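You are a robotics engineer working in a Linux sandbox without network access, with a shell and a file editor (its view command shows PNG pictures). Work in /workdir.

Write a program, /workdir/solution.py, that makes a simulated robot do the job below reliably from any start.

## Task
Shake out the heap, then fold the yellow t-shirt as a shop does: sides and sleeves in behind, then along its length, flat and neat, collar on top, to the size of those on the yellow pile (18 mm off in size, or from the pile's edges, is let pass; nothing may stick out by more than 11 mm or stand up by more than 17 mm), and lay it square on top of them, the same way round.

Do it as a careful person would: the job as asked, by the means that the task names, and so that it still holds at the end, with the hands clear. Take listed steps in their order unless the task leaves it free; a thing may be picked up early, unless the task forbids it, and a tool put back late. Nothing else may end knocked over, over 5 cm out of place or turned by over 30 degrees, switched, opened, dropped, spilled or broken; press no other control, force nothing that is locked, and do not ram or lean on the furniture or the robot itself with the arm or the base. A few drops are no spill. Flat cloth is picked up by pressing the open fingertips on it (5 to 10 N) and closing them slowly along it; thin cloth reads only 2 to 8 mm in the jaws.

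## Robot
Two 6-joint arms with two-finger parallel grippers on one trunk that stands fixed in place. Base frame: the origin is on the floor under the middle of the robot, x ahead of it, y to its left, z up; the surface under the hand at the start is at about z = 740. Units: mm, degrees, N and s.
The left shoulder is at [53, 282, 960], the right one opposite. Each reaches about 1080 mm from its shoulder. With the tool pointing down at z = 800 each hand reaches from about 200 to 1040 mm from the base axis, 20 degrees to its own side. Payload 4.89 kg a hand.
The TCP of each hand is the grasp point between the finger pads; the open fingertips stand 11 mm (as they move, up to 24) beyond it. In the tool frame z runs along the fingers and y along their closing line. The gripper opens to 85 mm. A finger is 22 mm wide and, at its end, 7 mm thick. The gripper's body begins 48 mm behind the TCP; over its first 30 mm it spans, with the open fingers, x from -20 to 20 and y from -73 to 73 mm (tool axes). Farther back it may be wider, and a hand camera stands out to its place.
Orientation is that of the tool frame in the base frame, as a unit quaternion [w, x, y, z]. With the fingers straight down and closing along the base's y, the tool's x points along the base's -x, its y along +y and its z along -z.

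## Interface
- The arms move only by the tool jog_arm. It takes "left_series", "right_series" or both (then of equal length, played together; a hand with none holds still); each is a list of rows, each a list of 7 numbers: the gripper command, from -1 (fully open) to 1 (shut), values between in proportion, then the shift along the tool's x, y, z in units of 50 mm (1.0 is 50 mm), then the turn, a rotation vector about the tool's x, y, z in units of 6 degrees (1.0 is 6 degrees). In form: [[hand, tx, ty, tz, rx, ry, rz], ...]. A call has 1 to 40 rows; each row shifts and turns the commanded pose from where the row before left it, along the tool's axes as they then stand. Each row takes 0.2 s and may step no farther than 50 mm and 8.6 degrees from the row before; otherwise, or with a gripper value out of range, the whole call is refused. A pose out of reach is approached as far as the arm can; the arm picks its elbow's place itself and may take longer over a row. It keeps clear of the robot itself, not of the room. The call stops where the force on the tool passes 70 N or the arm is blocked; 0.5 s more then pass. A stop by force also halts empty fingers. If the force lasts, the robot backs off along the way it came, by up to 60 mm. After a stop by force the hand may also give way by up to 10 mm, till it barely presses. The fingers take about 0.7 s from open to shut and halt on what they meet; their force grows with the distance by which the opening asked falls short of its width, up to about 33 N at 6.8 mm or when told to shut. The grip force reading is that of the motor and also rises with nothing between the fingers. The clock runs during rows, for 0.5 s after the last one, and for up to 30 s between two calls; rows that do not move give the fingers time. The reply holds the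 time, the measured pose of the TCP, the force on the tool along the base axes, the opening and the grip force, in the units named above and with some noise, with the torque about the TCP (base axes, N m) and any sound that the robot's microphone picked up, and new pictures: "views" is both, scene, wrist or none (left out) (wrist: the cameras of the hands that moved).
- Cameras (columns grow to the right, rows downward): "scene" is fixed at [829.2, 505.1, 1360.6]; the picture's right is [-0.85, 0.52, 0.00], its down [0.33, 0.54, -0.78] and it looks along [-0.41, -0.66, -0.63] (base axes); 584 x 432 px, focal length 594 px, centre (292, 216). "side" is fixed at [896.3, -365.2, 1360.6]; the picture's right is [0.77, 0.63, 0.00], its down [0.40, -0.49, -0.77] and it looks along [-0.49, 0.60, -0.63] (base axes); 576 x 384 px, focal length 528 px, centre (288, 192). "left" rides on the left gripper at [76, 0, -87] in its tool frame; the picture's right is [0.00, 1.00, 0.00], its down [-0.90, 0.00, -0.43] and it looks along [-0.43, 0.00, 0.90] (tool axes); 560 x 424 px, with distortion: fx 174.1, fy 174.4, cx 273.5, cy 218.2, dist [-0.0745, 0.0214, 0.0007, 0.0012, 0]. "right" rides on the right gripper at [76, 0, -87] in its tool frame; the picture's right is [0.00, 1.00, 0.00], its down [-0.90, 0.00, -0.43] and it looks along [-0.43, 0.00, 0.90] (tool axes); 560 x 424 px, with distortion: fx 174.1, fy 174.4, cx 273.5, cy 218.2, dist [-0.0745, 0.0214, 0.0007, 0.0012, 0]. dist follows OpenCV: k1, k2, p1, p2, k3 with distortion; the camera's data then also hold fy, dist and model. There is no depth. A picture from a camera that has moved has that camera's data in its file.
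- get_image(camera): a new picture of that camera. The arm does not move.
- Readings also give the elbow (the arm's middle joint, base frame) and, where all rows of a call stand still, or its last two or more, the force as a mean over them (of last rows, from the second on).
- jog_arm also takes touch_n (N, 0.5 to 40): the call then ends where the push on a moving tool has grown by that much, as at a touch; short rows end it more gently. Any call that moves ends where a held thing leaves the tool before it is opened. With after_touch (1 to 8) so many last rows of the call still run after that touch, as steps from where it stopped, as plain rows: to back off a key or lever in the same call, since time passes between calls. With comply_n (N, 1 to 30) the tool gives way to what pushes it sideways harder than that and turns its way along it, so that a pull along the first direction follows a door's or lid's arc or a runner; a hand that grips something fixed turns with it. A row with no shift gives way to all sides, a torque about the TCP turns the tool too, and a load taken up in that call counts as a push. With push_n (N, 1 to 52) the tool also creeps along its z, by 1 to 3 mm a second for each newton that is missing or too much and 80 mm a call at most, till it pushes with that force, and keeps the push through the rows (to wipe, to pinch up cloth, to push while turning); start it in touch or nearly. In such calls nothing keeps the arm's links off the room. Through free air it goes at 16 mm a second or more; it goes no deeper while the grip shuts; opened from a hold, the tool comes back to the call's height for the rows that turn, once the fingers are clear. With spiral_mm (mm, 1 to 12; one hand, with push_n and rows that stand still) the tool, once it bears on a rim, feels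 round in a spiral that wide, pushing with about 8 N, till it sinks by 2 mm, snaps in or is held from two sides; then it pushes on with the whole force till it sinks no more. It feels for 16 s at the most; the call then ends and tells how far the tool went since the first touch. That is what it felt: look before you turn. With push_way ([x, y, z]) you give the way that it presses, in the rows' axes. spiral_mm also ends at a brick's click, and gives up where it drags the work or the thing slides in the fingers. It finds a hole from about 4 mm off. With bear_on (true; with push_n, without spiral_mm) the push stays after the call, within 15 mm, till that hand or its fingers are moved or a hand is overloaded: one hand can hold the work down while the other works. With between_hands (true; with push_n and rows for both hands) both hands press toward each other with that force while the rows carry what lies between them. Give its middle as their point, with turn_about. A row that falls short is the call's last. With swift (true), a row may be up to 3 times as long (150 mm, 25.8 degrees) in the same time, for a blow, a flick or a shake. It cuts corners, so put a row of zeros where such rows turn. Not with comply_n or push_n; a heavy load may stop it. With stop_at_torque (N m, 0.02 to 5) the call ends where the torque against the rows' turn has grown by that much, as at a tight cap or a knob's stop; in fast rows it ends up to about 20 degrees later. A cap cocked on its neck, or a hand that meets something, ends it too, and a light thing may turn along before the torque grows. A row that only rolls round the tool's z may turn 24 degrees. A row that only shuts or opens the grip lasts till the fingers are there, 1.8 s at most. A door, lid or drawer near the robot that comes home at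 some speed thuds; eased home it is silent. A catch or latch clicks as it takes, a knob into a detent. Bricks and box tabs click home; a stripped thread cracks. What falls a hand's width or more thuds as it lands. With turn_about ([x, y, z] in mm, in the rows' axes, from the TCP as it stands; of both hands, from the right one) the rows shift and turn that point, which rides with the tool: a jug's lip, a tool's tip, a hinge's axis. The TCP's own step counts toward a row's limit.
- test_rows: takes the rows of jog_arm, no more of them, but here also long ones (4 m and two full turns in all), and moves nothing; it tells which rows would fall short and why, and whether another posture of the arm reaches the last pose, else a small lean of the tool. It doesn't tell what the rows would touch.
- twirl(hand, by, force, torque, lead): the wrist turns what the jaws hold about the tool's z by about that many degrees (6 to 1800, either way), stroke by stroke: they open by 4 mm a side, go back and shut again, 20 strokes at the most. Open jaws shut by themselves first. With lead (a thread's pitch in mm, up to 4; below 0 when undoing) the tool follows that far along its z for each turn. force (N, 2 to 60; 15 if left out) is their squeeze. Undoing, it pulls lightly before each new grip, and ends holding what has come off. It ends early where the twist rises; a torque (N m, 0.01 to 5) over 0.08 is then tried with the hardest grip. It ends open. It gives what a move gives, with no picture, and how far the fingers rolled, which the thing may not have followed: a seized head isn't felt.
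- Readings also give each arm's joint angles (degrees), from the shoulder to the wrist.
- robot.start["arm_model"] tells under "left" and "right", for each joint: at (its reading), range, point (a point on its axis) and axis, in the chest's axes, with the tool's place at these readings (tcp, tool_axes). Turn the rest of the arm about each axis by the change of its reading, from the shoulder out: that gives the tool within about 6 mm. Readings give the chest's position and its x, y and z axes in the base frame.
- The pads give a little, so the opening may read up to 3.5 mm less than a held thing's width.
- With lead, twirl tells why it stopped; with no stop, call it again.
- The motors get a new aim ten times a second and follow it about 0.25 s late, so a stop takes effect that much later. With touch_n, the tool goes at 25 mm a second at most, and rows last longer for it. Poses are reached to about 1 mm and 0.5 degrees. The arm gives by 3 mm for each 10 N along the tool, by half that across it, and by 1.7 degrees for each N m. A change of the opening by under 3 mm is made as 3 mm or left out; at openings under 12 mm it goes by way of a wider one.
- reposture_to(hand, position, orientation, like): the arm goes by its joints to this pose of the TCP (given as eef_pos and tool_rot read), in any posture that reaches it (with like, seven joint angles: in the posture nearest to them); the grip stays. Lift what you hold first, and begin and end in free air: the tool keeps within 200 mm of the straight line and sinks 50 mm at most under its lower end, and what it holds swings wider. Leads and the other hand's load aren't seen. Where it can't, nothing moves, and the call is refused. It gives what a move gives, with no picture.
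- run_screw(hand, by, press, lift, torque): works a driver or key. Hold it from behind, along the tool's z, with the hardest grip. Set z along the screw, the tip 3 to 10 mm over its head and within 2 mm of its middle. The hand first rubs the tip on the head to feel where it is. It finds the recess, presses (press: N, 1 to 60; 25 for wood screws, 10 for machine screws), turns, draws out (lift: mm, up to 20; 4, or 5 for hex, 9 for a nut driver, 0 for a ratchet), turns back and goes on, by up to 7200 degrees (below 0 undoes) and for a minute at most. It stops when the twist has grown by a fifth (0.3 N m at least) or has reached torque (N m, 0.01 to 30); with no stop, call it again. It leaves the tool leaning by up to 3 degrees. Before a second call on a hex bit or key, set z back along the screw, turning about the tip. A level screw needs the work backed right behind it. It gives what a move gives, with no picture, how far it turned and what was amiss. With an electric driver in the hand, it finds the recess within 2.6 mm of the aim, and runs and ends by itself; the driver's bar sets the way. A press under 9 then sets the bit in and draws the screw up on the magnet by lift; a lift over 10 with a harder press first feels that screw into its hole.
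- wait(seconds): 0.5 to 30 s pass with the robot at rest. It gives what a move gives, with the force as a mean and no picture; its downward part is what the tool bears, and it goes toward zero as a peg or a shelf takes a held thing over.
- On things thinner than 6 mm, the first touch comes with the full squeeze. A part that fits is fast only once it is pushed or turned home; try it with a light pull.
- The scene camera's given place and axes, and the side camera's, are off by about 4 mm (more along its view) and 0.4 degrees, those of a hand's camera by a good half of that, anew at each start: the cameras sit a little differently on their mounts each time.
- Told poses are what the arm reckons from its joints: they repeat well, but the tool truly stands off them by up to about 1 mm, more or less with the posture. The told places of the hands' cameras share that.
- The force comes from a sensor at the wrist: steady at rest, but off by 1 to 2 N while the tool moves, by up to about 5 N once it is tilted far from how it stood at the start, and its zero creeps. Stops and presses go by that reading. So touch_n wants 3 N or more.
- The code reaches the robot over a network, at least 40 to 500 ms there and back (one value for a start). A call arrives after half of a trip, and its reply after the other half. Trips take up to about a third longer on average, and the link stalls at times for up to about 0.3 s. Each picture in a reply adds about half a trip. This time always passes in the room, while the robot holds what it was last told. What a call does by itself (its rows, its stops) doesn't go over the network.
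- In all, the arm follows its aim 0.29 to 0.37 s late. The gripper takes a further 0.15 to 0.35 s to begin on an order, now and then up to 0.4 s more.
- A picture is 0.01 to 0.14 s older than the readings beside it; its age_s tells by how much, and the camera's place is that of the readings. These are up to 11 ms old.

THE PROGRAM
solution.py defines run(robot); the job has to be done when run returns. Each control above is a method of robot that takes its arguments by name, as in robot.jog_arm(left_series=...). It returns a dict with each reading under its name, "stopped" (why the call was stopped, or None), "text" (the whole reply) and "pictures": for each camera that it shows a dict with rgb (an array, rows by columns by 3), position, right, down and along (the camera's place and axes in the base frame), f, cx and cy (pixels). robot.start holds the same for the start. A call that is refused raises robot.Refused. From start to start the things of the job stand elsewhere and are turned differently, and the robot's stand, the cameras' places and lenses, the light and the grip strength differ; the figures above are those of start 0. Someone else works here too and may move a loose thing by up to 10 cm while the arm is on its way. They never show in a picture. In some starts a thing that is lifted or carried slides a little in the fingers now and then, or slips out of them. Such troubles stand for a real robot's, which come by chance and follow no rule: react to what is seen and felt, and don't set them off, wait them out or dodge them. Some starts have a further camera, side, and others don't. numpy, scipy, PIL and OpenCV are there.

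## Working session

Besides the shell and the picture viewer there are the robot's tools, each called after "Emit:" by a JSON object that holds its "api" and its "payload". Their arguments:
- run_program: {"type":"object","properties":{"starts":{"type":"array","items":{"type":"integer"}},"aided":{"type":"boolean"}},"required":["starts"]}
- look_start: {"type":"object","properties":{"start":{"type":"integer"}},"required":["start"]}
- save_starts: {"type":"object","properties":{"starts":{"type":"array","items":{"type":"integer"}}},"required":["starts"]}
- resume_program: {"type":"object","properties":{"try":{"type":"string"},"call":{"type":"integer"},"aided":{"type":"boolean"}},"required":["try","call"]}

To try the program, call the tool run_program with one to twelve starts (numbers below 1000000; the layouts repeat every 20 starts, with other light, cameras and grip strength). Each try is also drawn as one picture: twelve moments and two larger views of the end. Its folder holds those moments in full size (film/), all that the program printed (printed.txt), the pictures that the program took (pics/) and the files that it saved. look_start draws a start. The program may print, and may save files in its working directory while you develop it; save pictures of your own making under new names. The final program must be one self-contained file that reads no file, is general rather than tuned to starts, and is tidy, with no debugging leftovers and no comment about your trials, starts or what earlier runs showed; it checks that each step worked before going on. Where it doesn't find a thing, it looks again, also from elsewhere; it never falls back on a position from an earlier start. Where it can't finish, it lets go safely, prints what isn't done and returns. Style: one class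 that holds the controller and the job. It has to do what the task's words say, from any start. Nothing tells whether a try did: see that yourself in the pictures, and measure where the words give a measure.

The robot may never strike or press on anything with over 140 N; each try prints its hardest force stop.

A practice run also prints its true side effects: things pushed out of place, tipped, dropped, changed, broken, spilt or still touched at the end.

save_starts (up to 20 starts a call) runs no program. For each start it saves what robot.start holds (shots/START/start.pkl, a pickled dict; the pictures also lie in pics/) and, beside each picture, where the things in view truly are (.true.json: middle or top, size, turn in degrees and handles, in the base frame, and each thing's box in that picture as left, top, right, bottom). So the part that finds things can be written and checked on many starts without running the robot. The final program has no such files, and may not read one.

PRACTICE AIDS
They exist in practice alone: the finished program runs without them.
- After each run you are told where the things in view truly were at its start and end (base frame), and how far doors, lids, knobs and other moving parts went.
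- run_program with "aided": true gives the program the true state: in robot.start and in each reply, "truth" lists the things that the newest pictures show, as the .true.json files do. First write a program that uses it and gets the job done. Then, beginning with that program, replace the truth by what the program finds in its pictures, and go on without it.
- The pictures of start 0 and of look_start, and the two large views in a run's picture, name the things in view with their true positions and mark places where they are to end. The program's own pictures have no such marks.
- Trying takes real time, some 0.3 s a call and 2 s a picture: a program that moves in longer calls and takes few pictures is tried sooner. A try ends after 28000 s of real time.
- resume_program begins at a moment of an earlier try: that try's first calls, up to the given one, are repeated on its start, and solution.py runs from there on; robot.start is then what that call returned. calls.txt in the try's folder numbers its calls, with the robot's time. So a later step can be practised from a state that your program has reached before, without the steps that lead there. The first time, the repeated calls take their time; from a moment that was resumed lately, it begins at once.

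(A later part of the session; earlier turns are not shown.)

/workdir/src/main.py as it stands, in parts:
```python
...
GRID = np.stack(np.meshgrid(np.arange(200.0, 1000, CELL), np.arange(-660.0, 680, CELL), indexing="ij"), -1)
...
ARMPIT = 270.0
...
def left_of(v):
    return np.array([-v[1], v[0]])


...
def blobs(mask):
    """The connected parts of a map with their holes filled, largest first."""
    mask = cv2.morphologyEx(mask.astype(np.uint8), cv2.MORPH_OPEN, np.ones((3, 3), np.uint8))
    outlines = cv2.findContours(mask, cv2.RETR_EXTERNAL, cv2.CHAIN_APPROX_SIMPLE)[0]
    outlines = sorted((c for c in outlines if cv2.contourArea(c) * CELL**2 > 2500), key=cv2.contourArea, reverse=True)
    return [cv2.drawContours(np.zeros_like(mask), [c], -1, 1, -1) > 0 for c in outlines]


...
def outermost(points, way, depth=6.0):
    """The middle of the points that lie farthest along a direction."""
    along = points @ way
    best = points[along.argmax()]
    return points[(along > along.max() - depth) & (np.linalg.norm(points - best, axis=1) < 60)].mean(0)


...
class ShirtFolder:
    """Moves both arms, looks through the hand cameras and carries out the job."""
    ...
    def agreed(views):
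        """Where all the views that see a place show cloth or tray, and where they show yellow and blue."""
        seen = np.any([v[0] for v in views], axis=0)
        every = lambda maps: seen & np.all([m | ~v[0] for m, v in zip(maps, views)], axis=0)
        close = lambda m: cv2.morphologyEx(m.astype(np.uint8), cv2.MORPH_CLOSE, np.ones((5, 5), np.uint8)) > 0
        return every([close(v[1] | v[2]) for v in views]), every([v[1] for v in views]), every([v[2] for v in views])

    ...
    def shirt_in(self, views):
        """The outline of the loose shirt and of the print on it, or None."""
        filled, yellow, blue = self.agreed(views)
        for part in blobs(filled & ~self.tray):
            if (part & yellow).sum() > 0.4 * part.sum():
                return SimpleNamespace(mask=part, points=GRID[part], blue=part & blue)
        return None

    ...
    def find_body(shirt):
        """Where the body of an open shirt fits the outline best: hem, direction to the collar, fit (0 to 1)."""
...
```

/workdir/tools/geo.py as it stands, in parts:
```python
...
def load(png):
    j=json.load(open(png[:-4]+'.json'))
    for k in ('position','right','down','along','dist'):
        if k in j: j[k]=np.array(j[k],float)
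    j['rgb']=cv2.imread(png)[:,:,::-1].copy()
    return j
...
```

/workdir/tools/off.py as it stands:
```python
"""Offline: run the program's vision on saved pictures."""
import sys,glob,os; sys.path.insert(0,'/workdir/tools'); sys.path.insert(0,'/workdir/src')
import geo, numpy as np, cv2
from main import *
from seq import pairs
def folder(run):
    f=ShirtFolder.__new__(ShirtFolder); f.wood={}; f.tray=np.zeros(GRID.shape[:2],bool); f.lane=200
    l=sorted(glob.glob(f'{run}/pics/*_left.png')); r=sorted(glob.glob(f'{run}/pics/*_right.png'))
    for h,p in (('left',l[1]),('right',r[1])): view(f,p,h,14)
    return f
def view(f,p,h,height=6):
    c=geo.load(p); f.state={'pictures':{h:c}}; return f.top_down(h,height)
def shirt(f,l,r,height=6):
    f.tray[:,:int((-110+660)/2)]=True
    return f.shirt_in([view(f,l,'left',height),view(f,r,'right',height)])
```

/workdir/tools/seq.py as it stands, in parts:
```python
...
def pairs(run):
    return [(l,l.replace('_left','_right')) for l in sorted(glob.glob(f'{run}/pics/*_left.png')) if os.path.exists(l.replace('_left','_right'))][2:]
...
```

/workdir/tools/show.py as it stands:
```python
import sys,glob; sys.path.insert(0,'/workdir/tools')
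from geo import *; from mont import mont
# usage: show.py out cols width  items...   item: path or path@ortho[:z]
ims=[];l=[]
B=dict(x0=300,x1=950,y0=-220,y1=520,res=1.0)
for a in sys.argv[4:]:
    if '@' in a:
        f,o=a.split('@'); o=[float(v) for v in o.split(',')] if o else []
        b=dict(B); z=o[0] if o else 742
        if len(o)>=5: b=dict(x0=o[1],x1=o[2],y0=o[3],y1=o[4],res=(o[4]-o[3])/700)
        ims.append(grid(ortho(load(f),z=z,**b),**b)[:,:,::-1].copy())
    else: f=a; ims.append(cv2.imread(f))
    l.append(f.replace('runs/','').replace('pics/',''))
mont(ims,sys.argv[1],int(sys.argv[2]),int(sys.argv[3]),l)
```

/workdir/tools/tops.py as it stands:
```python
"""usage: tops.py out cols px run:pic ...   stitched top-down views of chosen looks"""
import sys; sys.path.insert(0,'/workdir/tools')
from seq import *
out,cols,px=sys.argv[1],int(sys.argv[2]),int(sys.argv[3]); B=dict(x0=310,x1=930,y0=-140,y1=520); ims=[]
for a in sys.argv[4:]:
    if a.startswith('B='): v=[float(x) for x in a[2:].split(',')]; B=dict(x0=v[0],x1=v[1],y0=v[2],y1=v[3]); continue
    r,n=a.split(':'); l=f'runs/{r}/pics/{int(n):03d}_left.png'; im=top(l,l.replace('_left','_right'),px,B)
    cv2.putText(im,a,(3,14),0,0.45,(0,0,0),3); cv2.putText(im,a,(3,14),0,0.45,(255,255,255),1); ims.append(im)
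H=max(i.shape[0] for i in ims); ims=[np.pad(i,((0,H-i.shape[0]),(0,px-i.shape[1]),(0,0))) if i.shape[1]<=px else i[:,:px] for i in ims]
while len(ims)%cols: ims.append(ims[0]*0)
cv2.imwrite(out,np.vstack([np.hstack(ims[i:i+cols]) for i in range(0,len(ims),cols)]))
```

View /workdir/runs/020_start11/film.png

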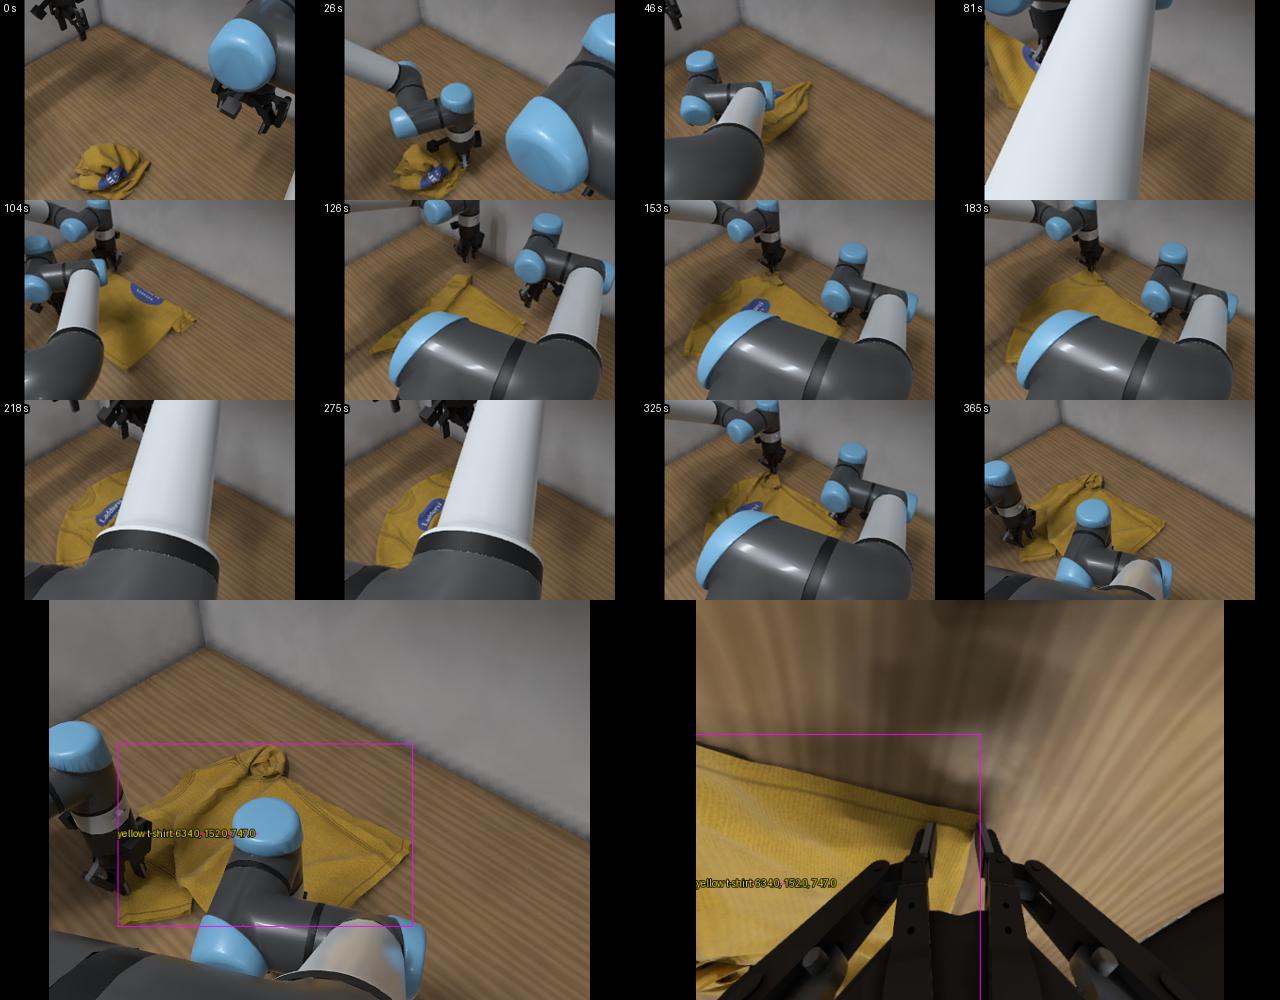

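```bash
cd /workdir && cat > tools/lays.py <<'EOF'
import re,sys,numpy as np,ast
for r in sys.argv[1:]:
    print('--',r); cur=''
    for l in open(f'runs/{r}/log.txt'):
        m=re.search(r'c(\d+)\] < (pinch|stretch) None w (\S+) (\S+) aim (\[.*?\]) (\[.*?\])',l)
        t=re.search(r'c(\d+)\] > take_(\w+)',l)
        if t: cur=f"c{t[1]} {t[2][-8:]}{' S' if 'scoop'+chr(39)+': True' in l else ''}"
        if m and 'corners' not in cur:
            a,b=np.array(ast.literal_eval(m[5])),np.array(ast.literal_eval(m[6])); cur+=f' {np.linalg.norm(a-b):.0f}'
        if '< find_shirt' in l and 'top_z' in l: tr=ast.literal_eval(l[l.index("{'own"):]); cur+=f" z{tr['top_z']-740:.0f} open{tr['lies_open']}"
        if '< find_body' in l: b=ast.literal_eval(l[l.index('{'):]); cur+=f" fit{b['fit']} {'UP' if b['face_up'] else 'dn'}"
        if '< measure_flat {' in l:
            f=ast.literal_eval(l[l.index('{'):]); i=lambda v:[int(x) for x in v]
            print('  ',cur,'L',i(f['lengths']),'W',i(f['widths']),'sl',round(f['slant']),'slv',[round(x/1000,1) for x in f.get('sleeves',[])],'hd',round(np.degrees(np.arctan2(f['ahead'][1],f['ahead'][0]))),i(f['collar']))
EOF
python3 tools/lays.py 020_start{2,3,7,9,11,13} | cut -c1-150 | awk '/^--/{n=0} n++<6'; python3 tools/tops.py tmp/m.png 4 440 020_start2:66 020_start3:52 020_start3:63 020_start3:74 020_start11:64 020_start11:76 020_start5:39 020_start5:53 020_start6:54 020_start16:52 020_start7:76 020_start7:82
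```

```text
-- 020_start2
   c27 side 348 374 z25 open0.9 fit0.94 UP L [468, 462, 462] W [340, 327] sl 3 slv [6.8, 4.0] hd 88 [643, 15]
   c36 side S 334 386 z24 open0.95 fit0.95 dn L [475, 474, 463] W [329, 334] sl 6 slv [7.3, 7.0] hd 90 [637, 9]
   c45 side S 319 390 z52 open0.88 fit0.86 UP L [417, 441, 366] W [410, 332] sl -38 slv [15.3, 2.8] hd 114 [740, 29]
   c53 side S 290 360 z30 open0.82 fit0.83 dn L [457, 470, 462] W [290, 322] sl 0 slv [3.9, 0.0] hd 101 [709, 5]
   c61 side S 290 360 z38 open0.82 fit0.76 UP L [460, 419, 374] W [370, 320] sl -7 slv [5.3, 7.8] hd 88 [605, 14]
-- 020_start3
   c27 side 311 350 z30 open0.89 fit0.95 dn L [444, 435, 400] W [345, 339] sl 18 slv [0.5, 17.7] hd -102 [719, 329]
   c36 side S 328 398 z35 open0.92 fit0.95 UP L [434, 457, 468] W [337, 337] sl -9 slv [6.9, 4.8] hd -81 [593, 364]
   c44 side S 287 356 z37 open0.9 fit0.91 dn L [449, 469, 469] W [326, 328] sl -3 slv [2.8, 7.1] hd -85 [618, 376]
   c52 side S 325 394 z33 open0.89 fit0.89 UP L [424, 453, 464] W [332, 328] sl -6 slv [5.0, 6.0] hd -79 [596, 366]
   c60 side S 281 350 z29 open0.86 fit0.89 dn L [441, 443, 464] W [328, 323] sl -2 slv [2.2, 6.5] hd -85 [620, 366]
-- 020_start7
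   c27 side 299 329 z41 open0.84 fit0.92 dn L [437, 413, 380] W [336, 340] sl 13 slv [0.0, 15.8] hd -103 [708, 316]
   c36 side S 322 392 z26 open0.92 fit0.93 UP L [435, 458, 466] W [331, 333] sl -8 slv [7.3, 6.0] hd -81 [588, 367]
   c44 side S 304 374 z31 open0.91 fit0.93 dn L [448, 465, 476] W [331, 331] sl -2 slv [4.0, 7.2] hd -82 [598, 380]
-- 020_start9
   c27 side 277 346 z33 open0.9 fit0.97 dn L [457, 458, 454] W [349, 340] sl 1 slv [2.6, 7.5] hd -84 [612, 343]
   c35 side S 351 397 z31 open0.92 fit0.98 UP L [448, 458, 463] W [347, 343] sl -5 slv [7.3, 5.9] hd -80 [586, 361]
   c44 side S 307 378 z37 open0.91 fit0.93 dn L [438, 469, 481] W [332, 334] sl -3 slv [5.7, 7.0] hd -83 [590, 384]
   c52 side S 312 382 z35 open0.91 fit0.88 UP L [429, 462, 477] W [329, 323] sl -6 slv [8.5, 6.2] hd -78 [581, 355]
   c60 side S 274 344 z31 open0.84 fit0.86 dn L [456, 452, 463] W [322, 316] sl 3 slv [1.7, 4.6] hd -88 [621, 371]
-- 020_start11
   c28 side S 279 310 z47 open0.68 fit0.84 dn L [369, 371, 328] W [333, 335] sl 17 slv [0.3, 7.3] hd -111 [734, 269]
   c37 side S 296 366 z33 open0.92 fit0.99 UP L [475, 469, 461] W [343, 347] sl 1 slv [0.8, 7.6] hd -89 [640, 376]
   c45 side S 348 379 z31 open0.93 fit0.94 dn L [435, 465, 477] W [336, 338] sl -6 slv [7.7, 6.6] hd -81 [604, 370]
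   c54 side S 318 388 z35 open0.89 fit0.9 UP L [422, 459, 469] W [317, 337] sl -12 slv [5.0, 5.2] hd -81 [602, 360]
   c62 side S 267 336 z31 open0.86 fit0.9 dn L [448, 455, 455] W [325, 328] sl 2 slv [2.0, 5.7] hd -85 [611, 348]
-- 020_start13
   c27 side 336 368 z32 open0.89 fit0.9 UP L [479, 454, 433] W [332, 324] sl 2 slv [6.9, 4.8] hd 89 [633, 15]
   c36 side S 326 396 z33 open0.88 fit0.87 dn L [472, 458, 427] W [320, 326] sl 9 slv [6.7, 4.0] hd 88 [626, 21]
   c44 side S 267 336 z48 open0.84 fit0.86 UP L [462, 451, 441] W [318, 313] sl 0 slv [6.6, 2.2] hd 88 [626, 12]
   c52 side S 314 384 z36 open0.82 fit0.76 dn L [429, 439, 413] W [365, 317] sl -24 slv [10.8, 0.1] hd 109 [733, 34]
   c60 side 222 292 z47 open0.7 fit0.72 dn L [405, 407, 402] W [295, 310] sl -14 slv [2.9, 0.1] hd 103 [707, 26]
```

View /workdir/tmp/m.png

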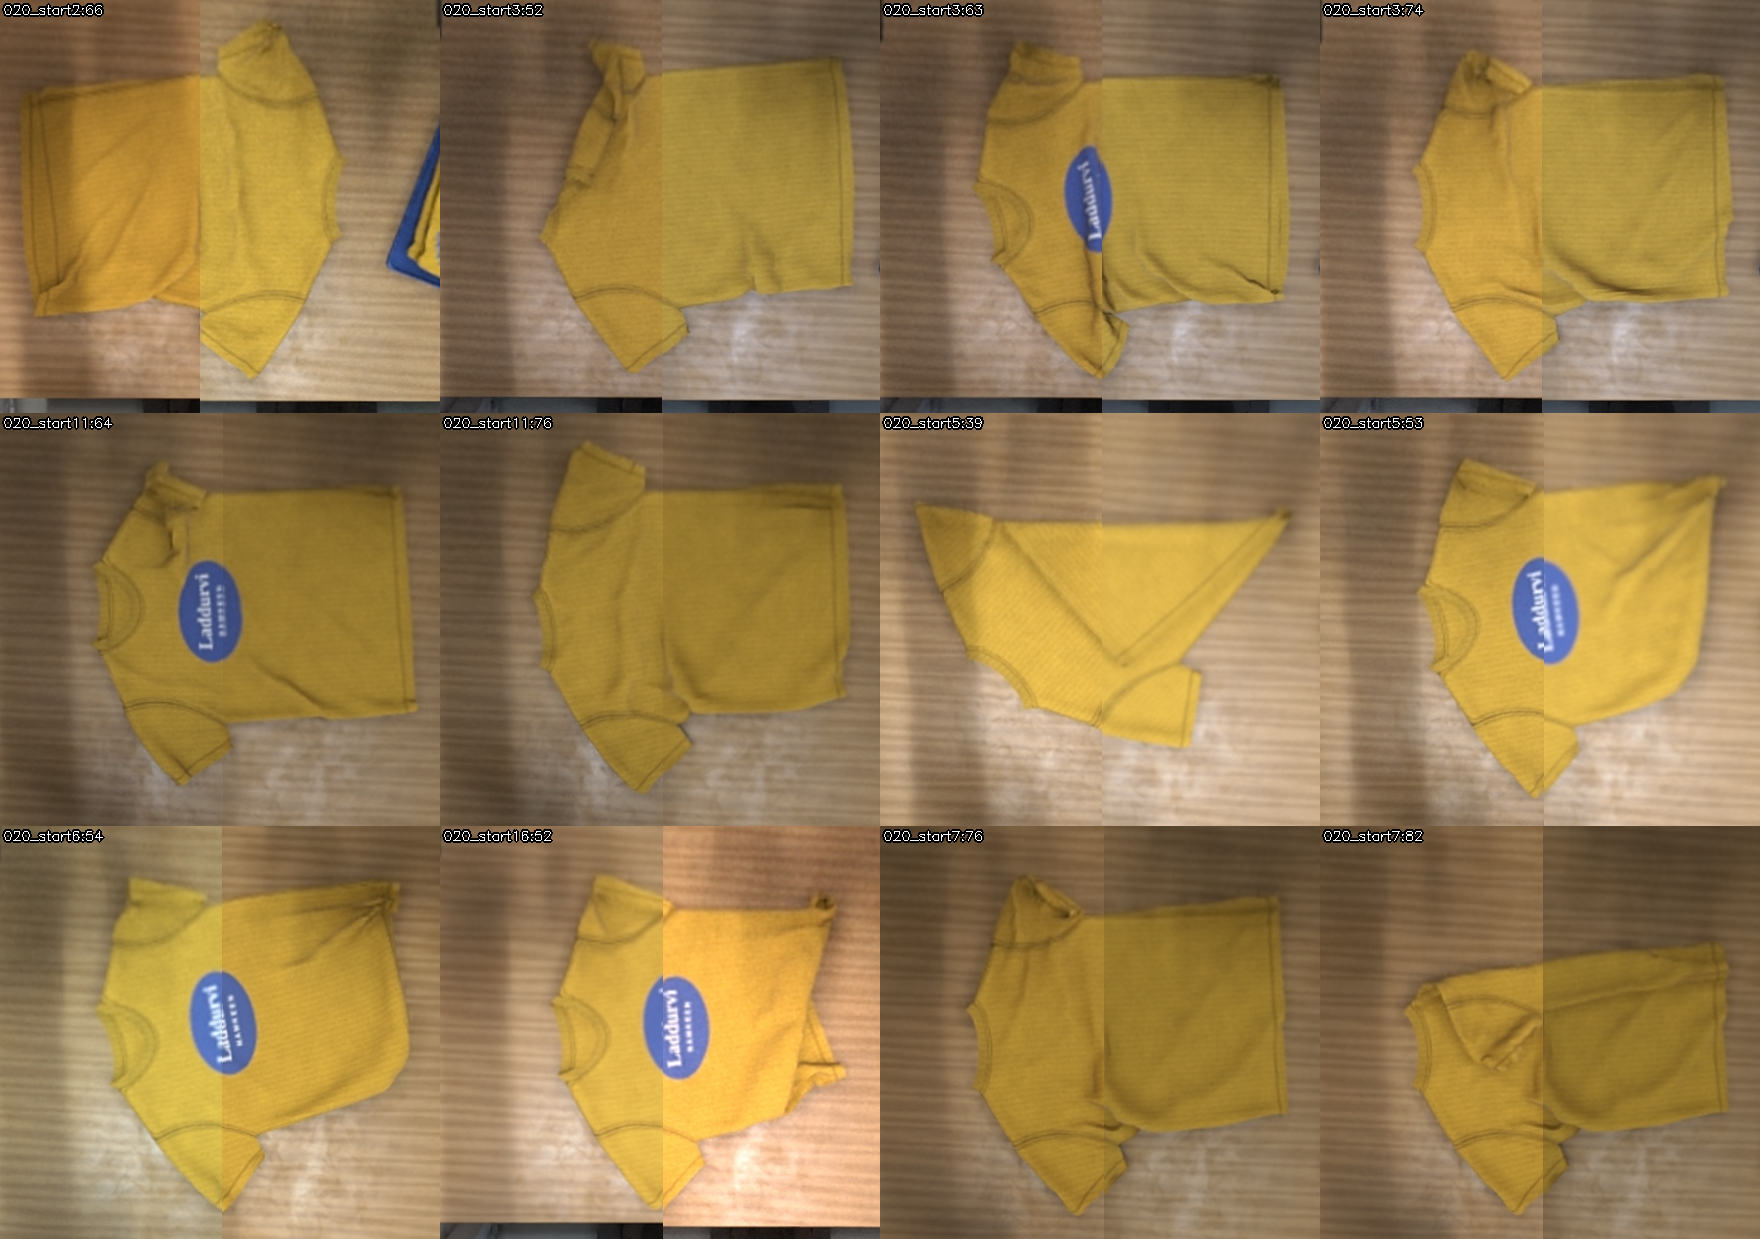

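```bash
cd /workdir && sed -n '/fold_side \[1\]/,$p' runs/020_start7/log.txt | cut -c1-330; ls runs/020_start7/pics | grep png | tail -14 | tr '\n' ' '; python3 tools/show.py tmp/m.png 3 560 runs/020_start7/pics/089_left.png runs/020_start7/pics/089_right.png runs/020_start7/pics/095_left.png runs/020_start7/pics/095_right.png $(ls runs/020_start7/pics/*_right.png | tail -2)
```

```text
[t=201 c52] > fold_side [1] 
[t=208 c54] < pinch None w 3.7 3.9 aim [826.0, 301.0, 2.0] [794.0, -49.0, 2.0] 
[t=219 c57] < find_shirt {} {'own_corners': [[697.0, -88.0, 747.0], [540.0, -77.0, 742.0], [354.0, 233.0, 742.0], [571.0, 255.0, 757.0]], 'neck': [598.0, 372.0, 742.0], 'top_z': 778.0, 'lies_open': 0.7, 'corners': [[354.0, 233.0, 742.0], [501.0, -90.0, 743.0], [756.0, -79.0, 747.0], [653.0, 393.0, 747.0]]}
[t=219 c57] < side_errors [[82.0, 152.0, 53.0, 62.0, 56.0], [-10.0, -6.0, -5.0, -7.0, -14.0]] 
[t=219 c57] > fold_side [-1] 
[t=228 c59] < pinch None w 2.8 3.2 aim [380.0, 225.0, 2.0] [524.0, -59.0, 2.0] 
[t=239 c62] < look_at_folded {} {'own_corners': [[698.0, -88.0, 746.0], [589.0, -68.0, 754.0], [658.0, 268.0, 765.0], [573.0, 259.0, 753.0]], 'neck': [600.0, 372.0, 742.0], 'top_z': 778.0, 'lies_open': 0.49, 'corners': [[516.0, 351.0, 756.0], [589.0, -87.0, 752.0], [756.0, -79.0, 747.0], [693.0, 364.0, 757.0]]}
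[t=239 c62] < side_errors [[-12.0, -11.0, -14.0, -9.0, -13.0], [-8.0, -4.0, -4.0, -5.0, -13.0]] 
[t=239 c62] > fold_length [[0.14, -0.99]] 
[t=247 c64] < pinch None w 6.0 2.8 aim [723.0, -51.0, 5.0] [595.0, -48.0, 6.0] 
[t=258 c67] < look_at_folded {} {'own_corners': [[636.0, 362.0, 770.0], [538.0, 326.0, 760.0], [658.0, 269.0, 760.0], [573.0, 261.0, 750.0]], 'neck': [602.0, 373.0, 742.0], 'top_z': 795.0, 'lies_open': 0.26, 'corners': [[515.0, 355.0, 751.0], [548.0, 131.0, 773.0], [726.0, 160.0, 769.0], [689.0, 369.0, 746.0]]}
[t=258 c67] < measure_packet {'middle': [618.0, 260.0], 'turn': -81.76, 'length': 235.73, 'width': 195.46, 'grips': [[704.0, 154.0], [568.0, 134.0]]} 
[t=258 c67] > stack [] 
[t=268 c69] < pinch None w 8.7 8.7 aim [698.0, 189.0, 9.0] [566.0, 169.0, 9.0] 
[t=299 c78] < measure_pile {'middle': [496.0, -312.0], 'turn': -15.79, 'length': 269.67, 'width': 215.4} 
DONE t=299 {'own_corners': [[576.0, -274.0, 787.0], [526.0, -403.0, 799.0], [524.0, -290.0, 790.0], [502.0, -345.0, 803.0]], 'neck': [609.0, -336.0, 780.0], 'top_z': 825.0, 'lies_open': 0.28, 'corners': [[351.0, -358.0, 804.0], [567.0, -429.0, 789.0], [624.0, -262.0, 789.0], [411.0, -181.0, 808.0]]}
pat -100 50 [405.0, -229.0, 48.0]
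pat -100 -50 [377.0, -326.0, 45.0]
pat 0 0 [487.0, -306.0, 50.0]
PATTED {'own_corners': [[578.0, -274.0, 787.0], [527.0, -403.0, 799.0], [525.0, -290.0, 790.0], [504.0, -344.0, 797.0]], 'neck': [609.0, -336.0, 780.0], 'top_z': 820.0, 'lies_open': 0.29, 'corners': [[345.0, -354.0, 795.0], [567.0, -429.0, 789.0], [624.0, -263.0, 789.0], [403.0, -182.0, 804.0]]}
END t=319 {'own_corners': [[578.0, -274.0, 787.0], [527.0, -403.0, 799.0], [525.0, -290.0, 790.0], [504.0, -344.0, 797.0]], 'neck': [609.0, -336.0, 780.0], 'top_z': 820.0, 'lies_open': 0.29, 'corners': [[345.0, -354.0, 795.0], [567.0, -429.0, 789.0], [624.0, -263.0, 789.0], [403.0, -182.0, 804.0]]}
PILE {'name': 'folded yellow t-shirt', 'centre': [484.0, -303.0, 775.0], 'size': [215.0, 244.0, 21.0], 'yaw': -105.0, 'tilt': 0, 'foot_top_z': [765.0, 785.0]}
065_right.png 076_left.png 076_right.png 082_left.png 082_right.png 089_left.png 089_right.png 095_left.png 095_right.png 105_right.png 106_right.png 107_right.png 109_right.png 120_right.png 
```

View /workdir/tmp/m.png

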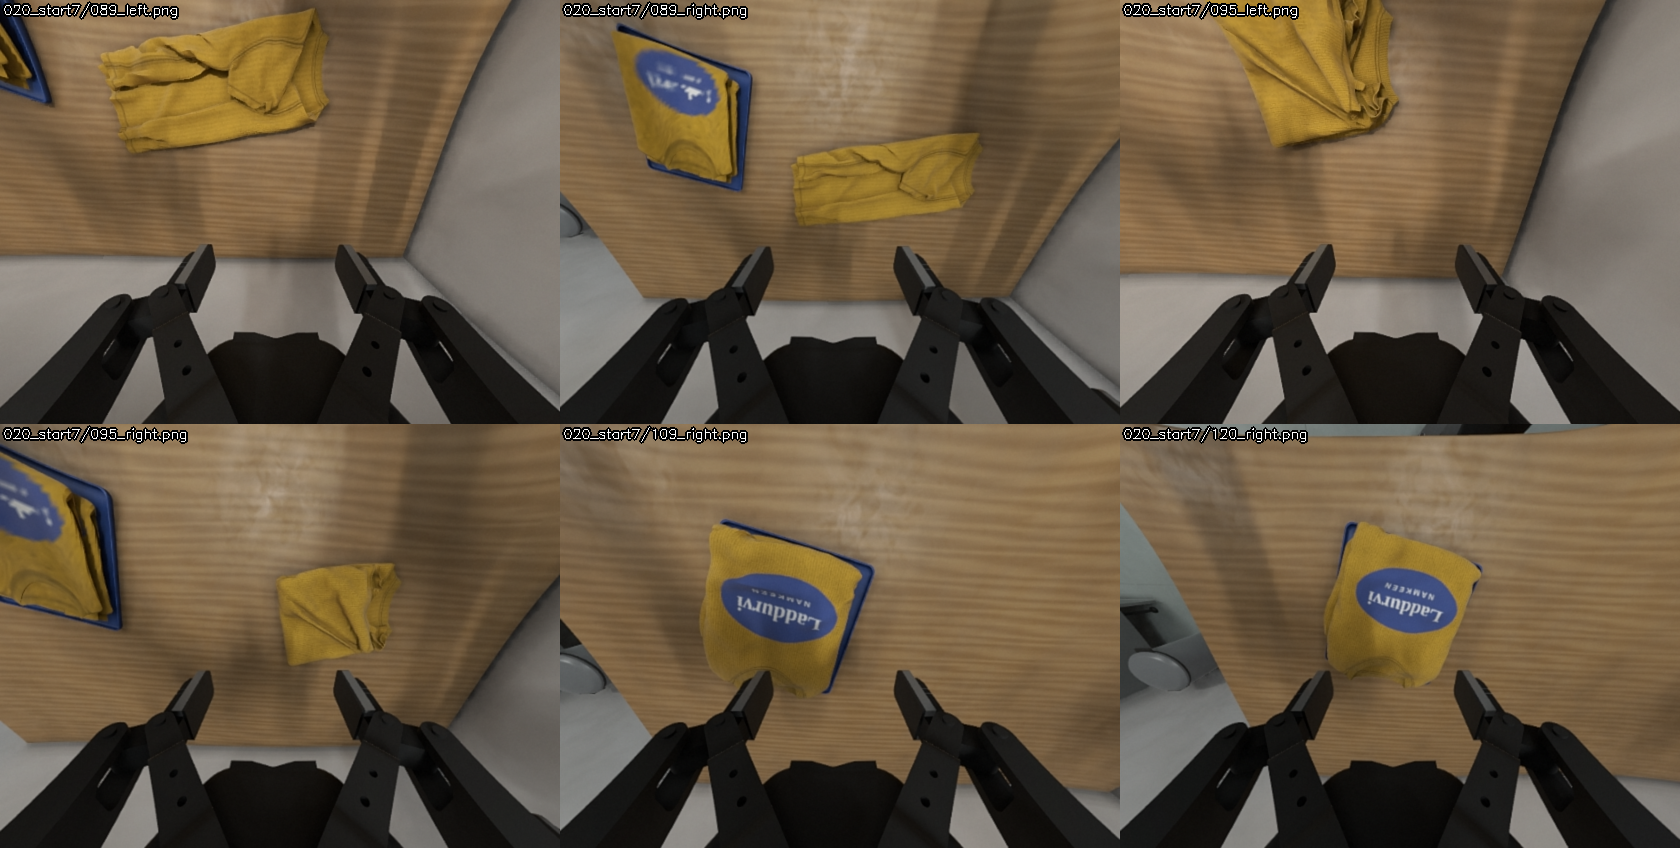

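```bash
cd /workdir && cat > tools/dataset.py <<'EOF'
import sys,re,ast,pickle,os; sys.path.insert(0,'/workdir/tools')
from off import *
path='/workdir/tmp/looks.pkl'
D=pickle.load(open(path,'rb')) if os.path.exists(path) else {}
for r in sorted(glob.glob('runs/0*_start*')):
    if not os.path.exists(r+'/log.txt') or any(k[0]==r for k in D): continue
    lines=open(r+'/log.txt').read().split('\n')
    looks=[(i,l) for i,l in enumerate(lines) if '< find_shirt' in l or '< look_at_folded' in l]
    P=pairs(r)
    allp=[(l,l.replace('_left','_right')) for l in sorted(glob.glob(f'{r}/pics/*_left.png')) if os.path.exists(l.replace('_left','_right'))]
    if len(P)!=len(looks): print('skip',r,len(P),len(looks)); continue
    f=folder(r)
    tray=f.agreed([view(f,allp[1][1],'right',14)])
    parts=[p for p in blobs(tray[0]) if (p&tray[2]).sum()>0.15*p.sum()]
    f.tray=cv2.dilate(parts[0].astype(np.uint8),np.ones((9,9),np.uint8))>0
    for (i,l),(a,b) in zip(looks,P):
        if "{'own" not in l or 'find_body' not in lines[i+1]: continue
        s=f.shirt_in([view(f,a,'left'),view(f,b,'right')])
        D[(r,os.path.basename(a)[:3])]=dict(mask=np.packbits(s.mask),blue=np.packbits(s.blue),truth=ast.literal_eval(l[l.index("{'own"):]))
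pickle.dump(D,open(path,'wb')); print(len(D))
EOF
time python3 tools/dataset.py
cat > tools/looks.py <<'EOF'
import sys,pickle; sys.path.insert(0,'/workdir/src')
from main import *
def looks():
    for k,v in pickle.load(open('/workdir/tmp/looks.pkl','rb')).items():
        un=lambda b: np.unpackbits(b)[:GRID.shape[0]*GRID.shape[1]].reshape(GRID.shape[:2])>0
        m=un(v['mask']); yield k[0].split('/')[1].replace('_start','.')+':'+k[1],SimpleNamespace(mask=m,points=GRID[m],blue=un(v['blue'])),v['truth']
EOF
cat > tmp/a.py <<'EOF'
import sys; sys.path.insert(0,'tools')
from looks import *
rows=[]
for name,s,t in looks():
    b=ShirtFolder.find_body(s)
    if b.fit<0.6: continue
    T=np.array(t['own_corners'])[:,:2]
    top=s.points[(s.points-b.hem)@b.up>ARMPIT+40]
    for c,side in zip(b.corners,(1,-1)):
        tip=outermost(top,side*left_of(b.up))
        i=np.linalg.norm(T[:2]-c,axis=1).argmin(); ec=np.linalg.norm(T[i]-c); j=np.linalg.norm(T[2:]-tip,axis=1).argmin(); et=np.linalg.norm(T[2+j]-tip)
        near=s.points[np.linalg.norm(s.points-c,axis=1)<70]; ang=len(near)*4/(np.pi*70**2)*360
        neart=s.points[np.linalg.norm(s.points-tip,axis=1)<70]; angt=len(neart)*4/(np.pi*70**2)*360
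        rows.append((name,b.fit,ec,et,np.linalg.norm(c-b.hem-side*172*left_of(b.up)),ang,(tip-b.hem)@left_of(b.up)*side,(tip-b.hem)@b.up,angt,np.linalg.norm(tip-c),(c+tip)[0]/2))
pickle.dump(rows,open('tmp/rows.pkl','wb'))
A=np.array([r[1:] for r in rows])
im=np.full((520,1560,3),255,np.uint8)
def pl(x0,X,Y,xr,yr,col):
    for x,y,c in zip(X,Y,col): cv2.circle(im,(x0+10+int(500*np.clip((x-xr[0])/(xr[1]-xr[0]),0,1)),510-int(500*np.clip((y-yr[0])/(yr[1]-yr[0]),0,1))),3,c,-1)
    for k in range(11):
        cv2.putText(im,'%g'%(xr[0]+k*(xr[1]-xr[0])/10),(x0+k*50,518),0,0.35,(0,0,0)); cv2.putText(im,'%g'%(yr[0]+k*(yr[1]-yr[0])/10),(x0,512-k*50),0,0.35,(0,0,0))
C=lambda e,a,b:[(0,160,0) if v<a else (0,170,255) if v<b else (0,0,255) for v in e]
pl(0,A[:,3],A[:,4],(0,100),(50,200),C(A[:,1],22,45))
pl(520,A[:,5],A[:,7],(150,350),(50,200),C(A[:,2],25,50))
pl(1040,A[:,0],A[:,4],(0.6,1),(50,200),C(A[:,1],22,45))
cv2.imwrite('tmp/m.png',im); print(len(A))
EOF
python3 tmp/a.py
```

```text
202
308
real	0m15.359s
user	0m10.036s
sys	0m3.743s
```

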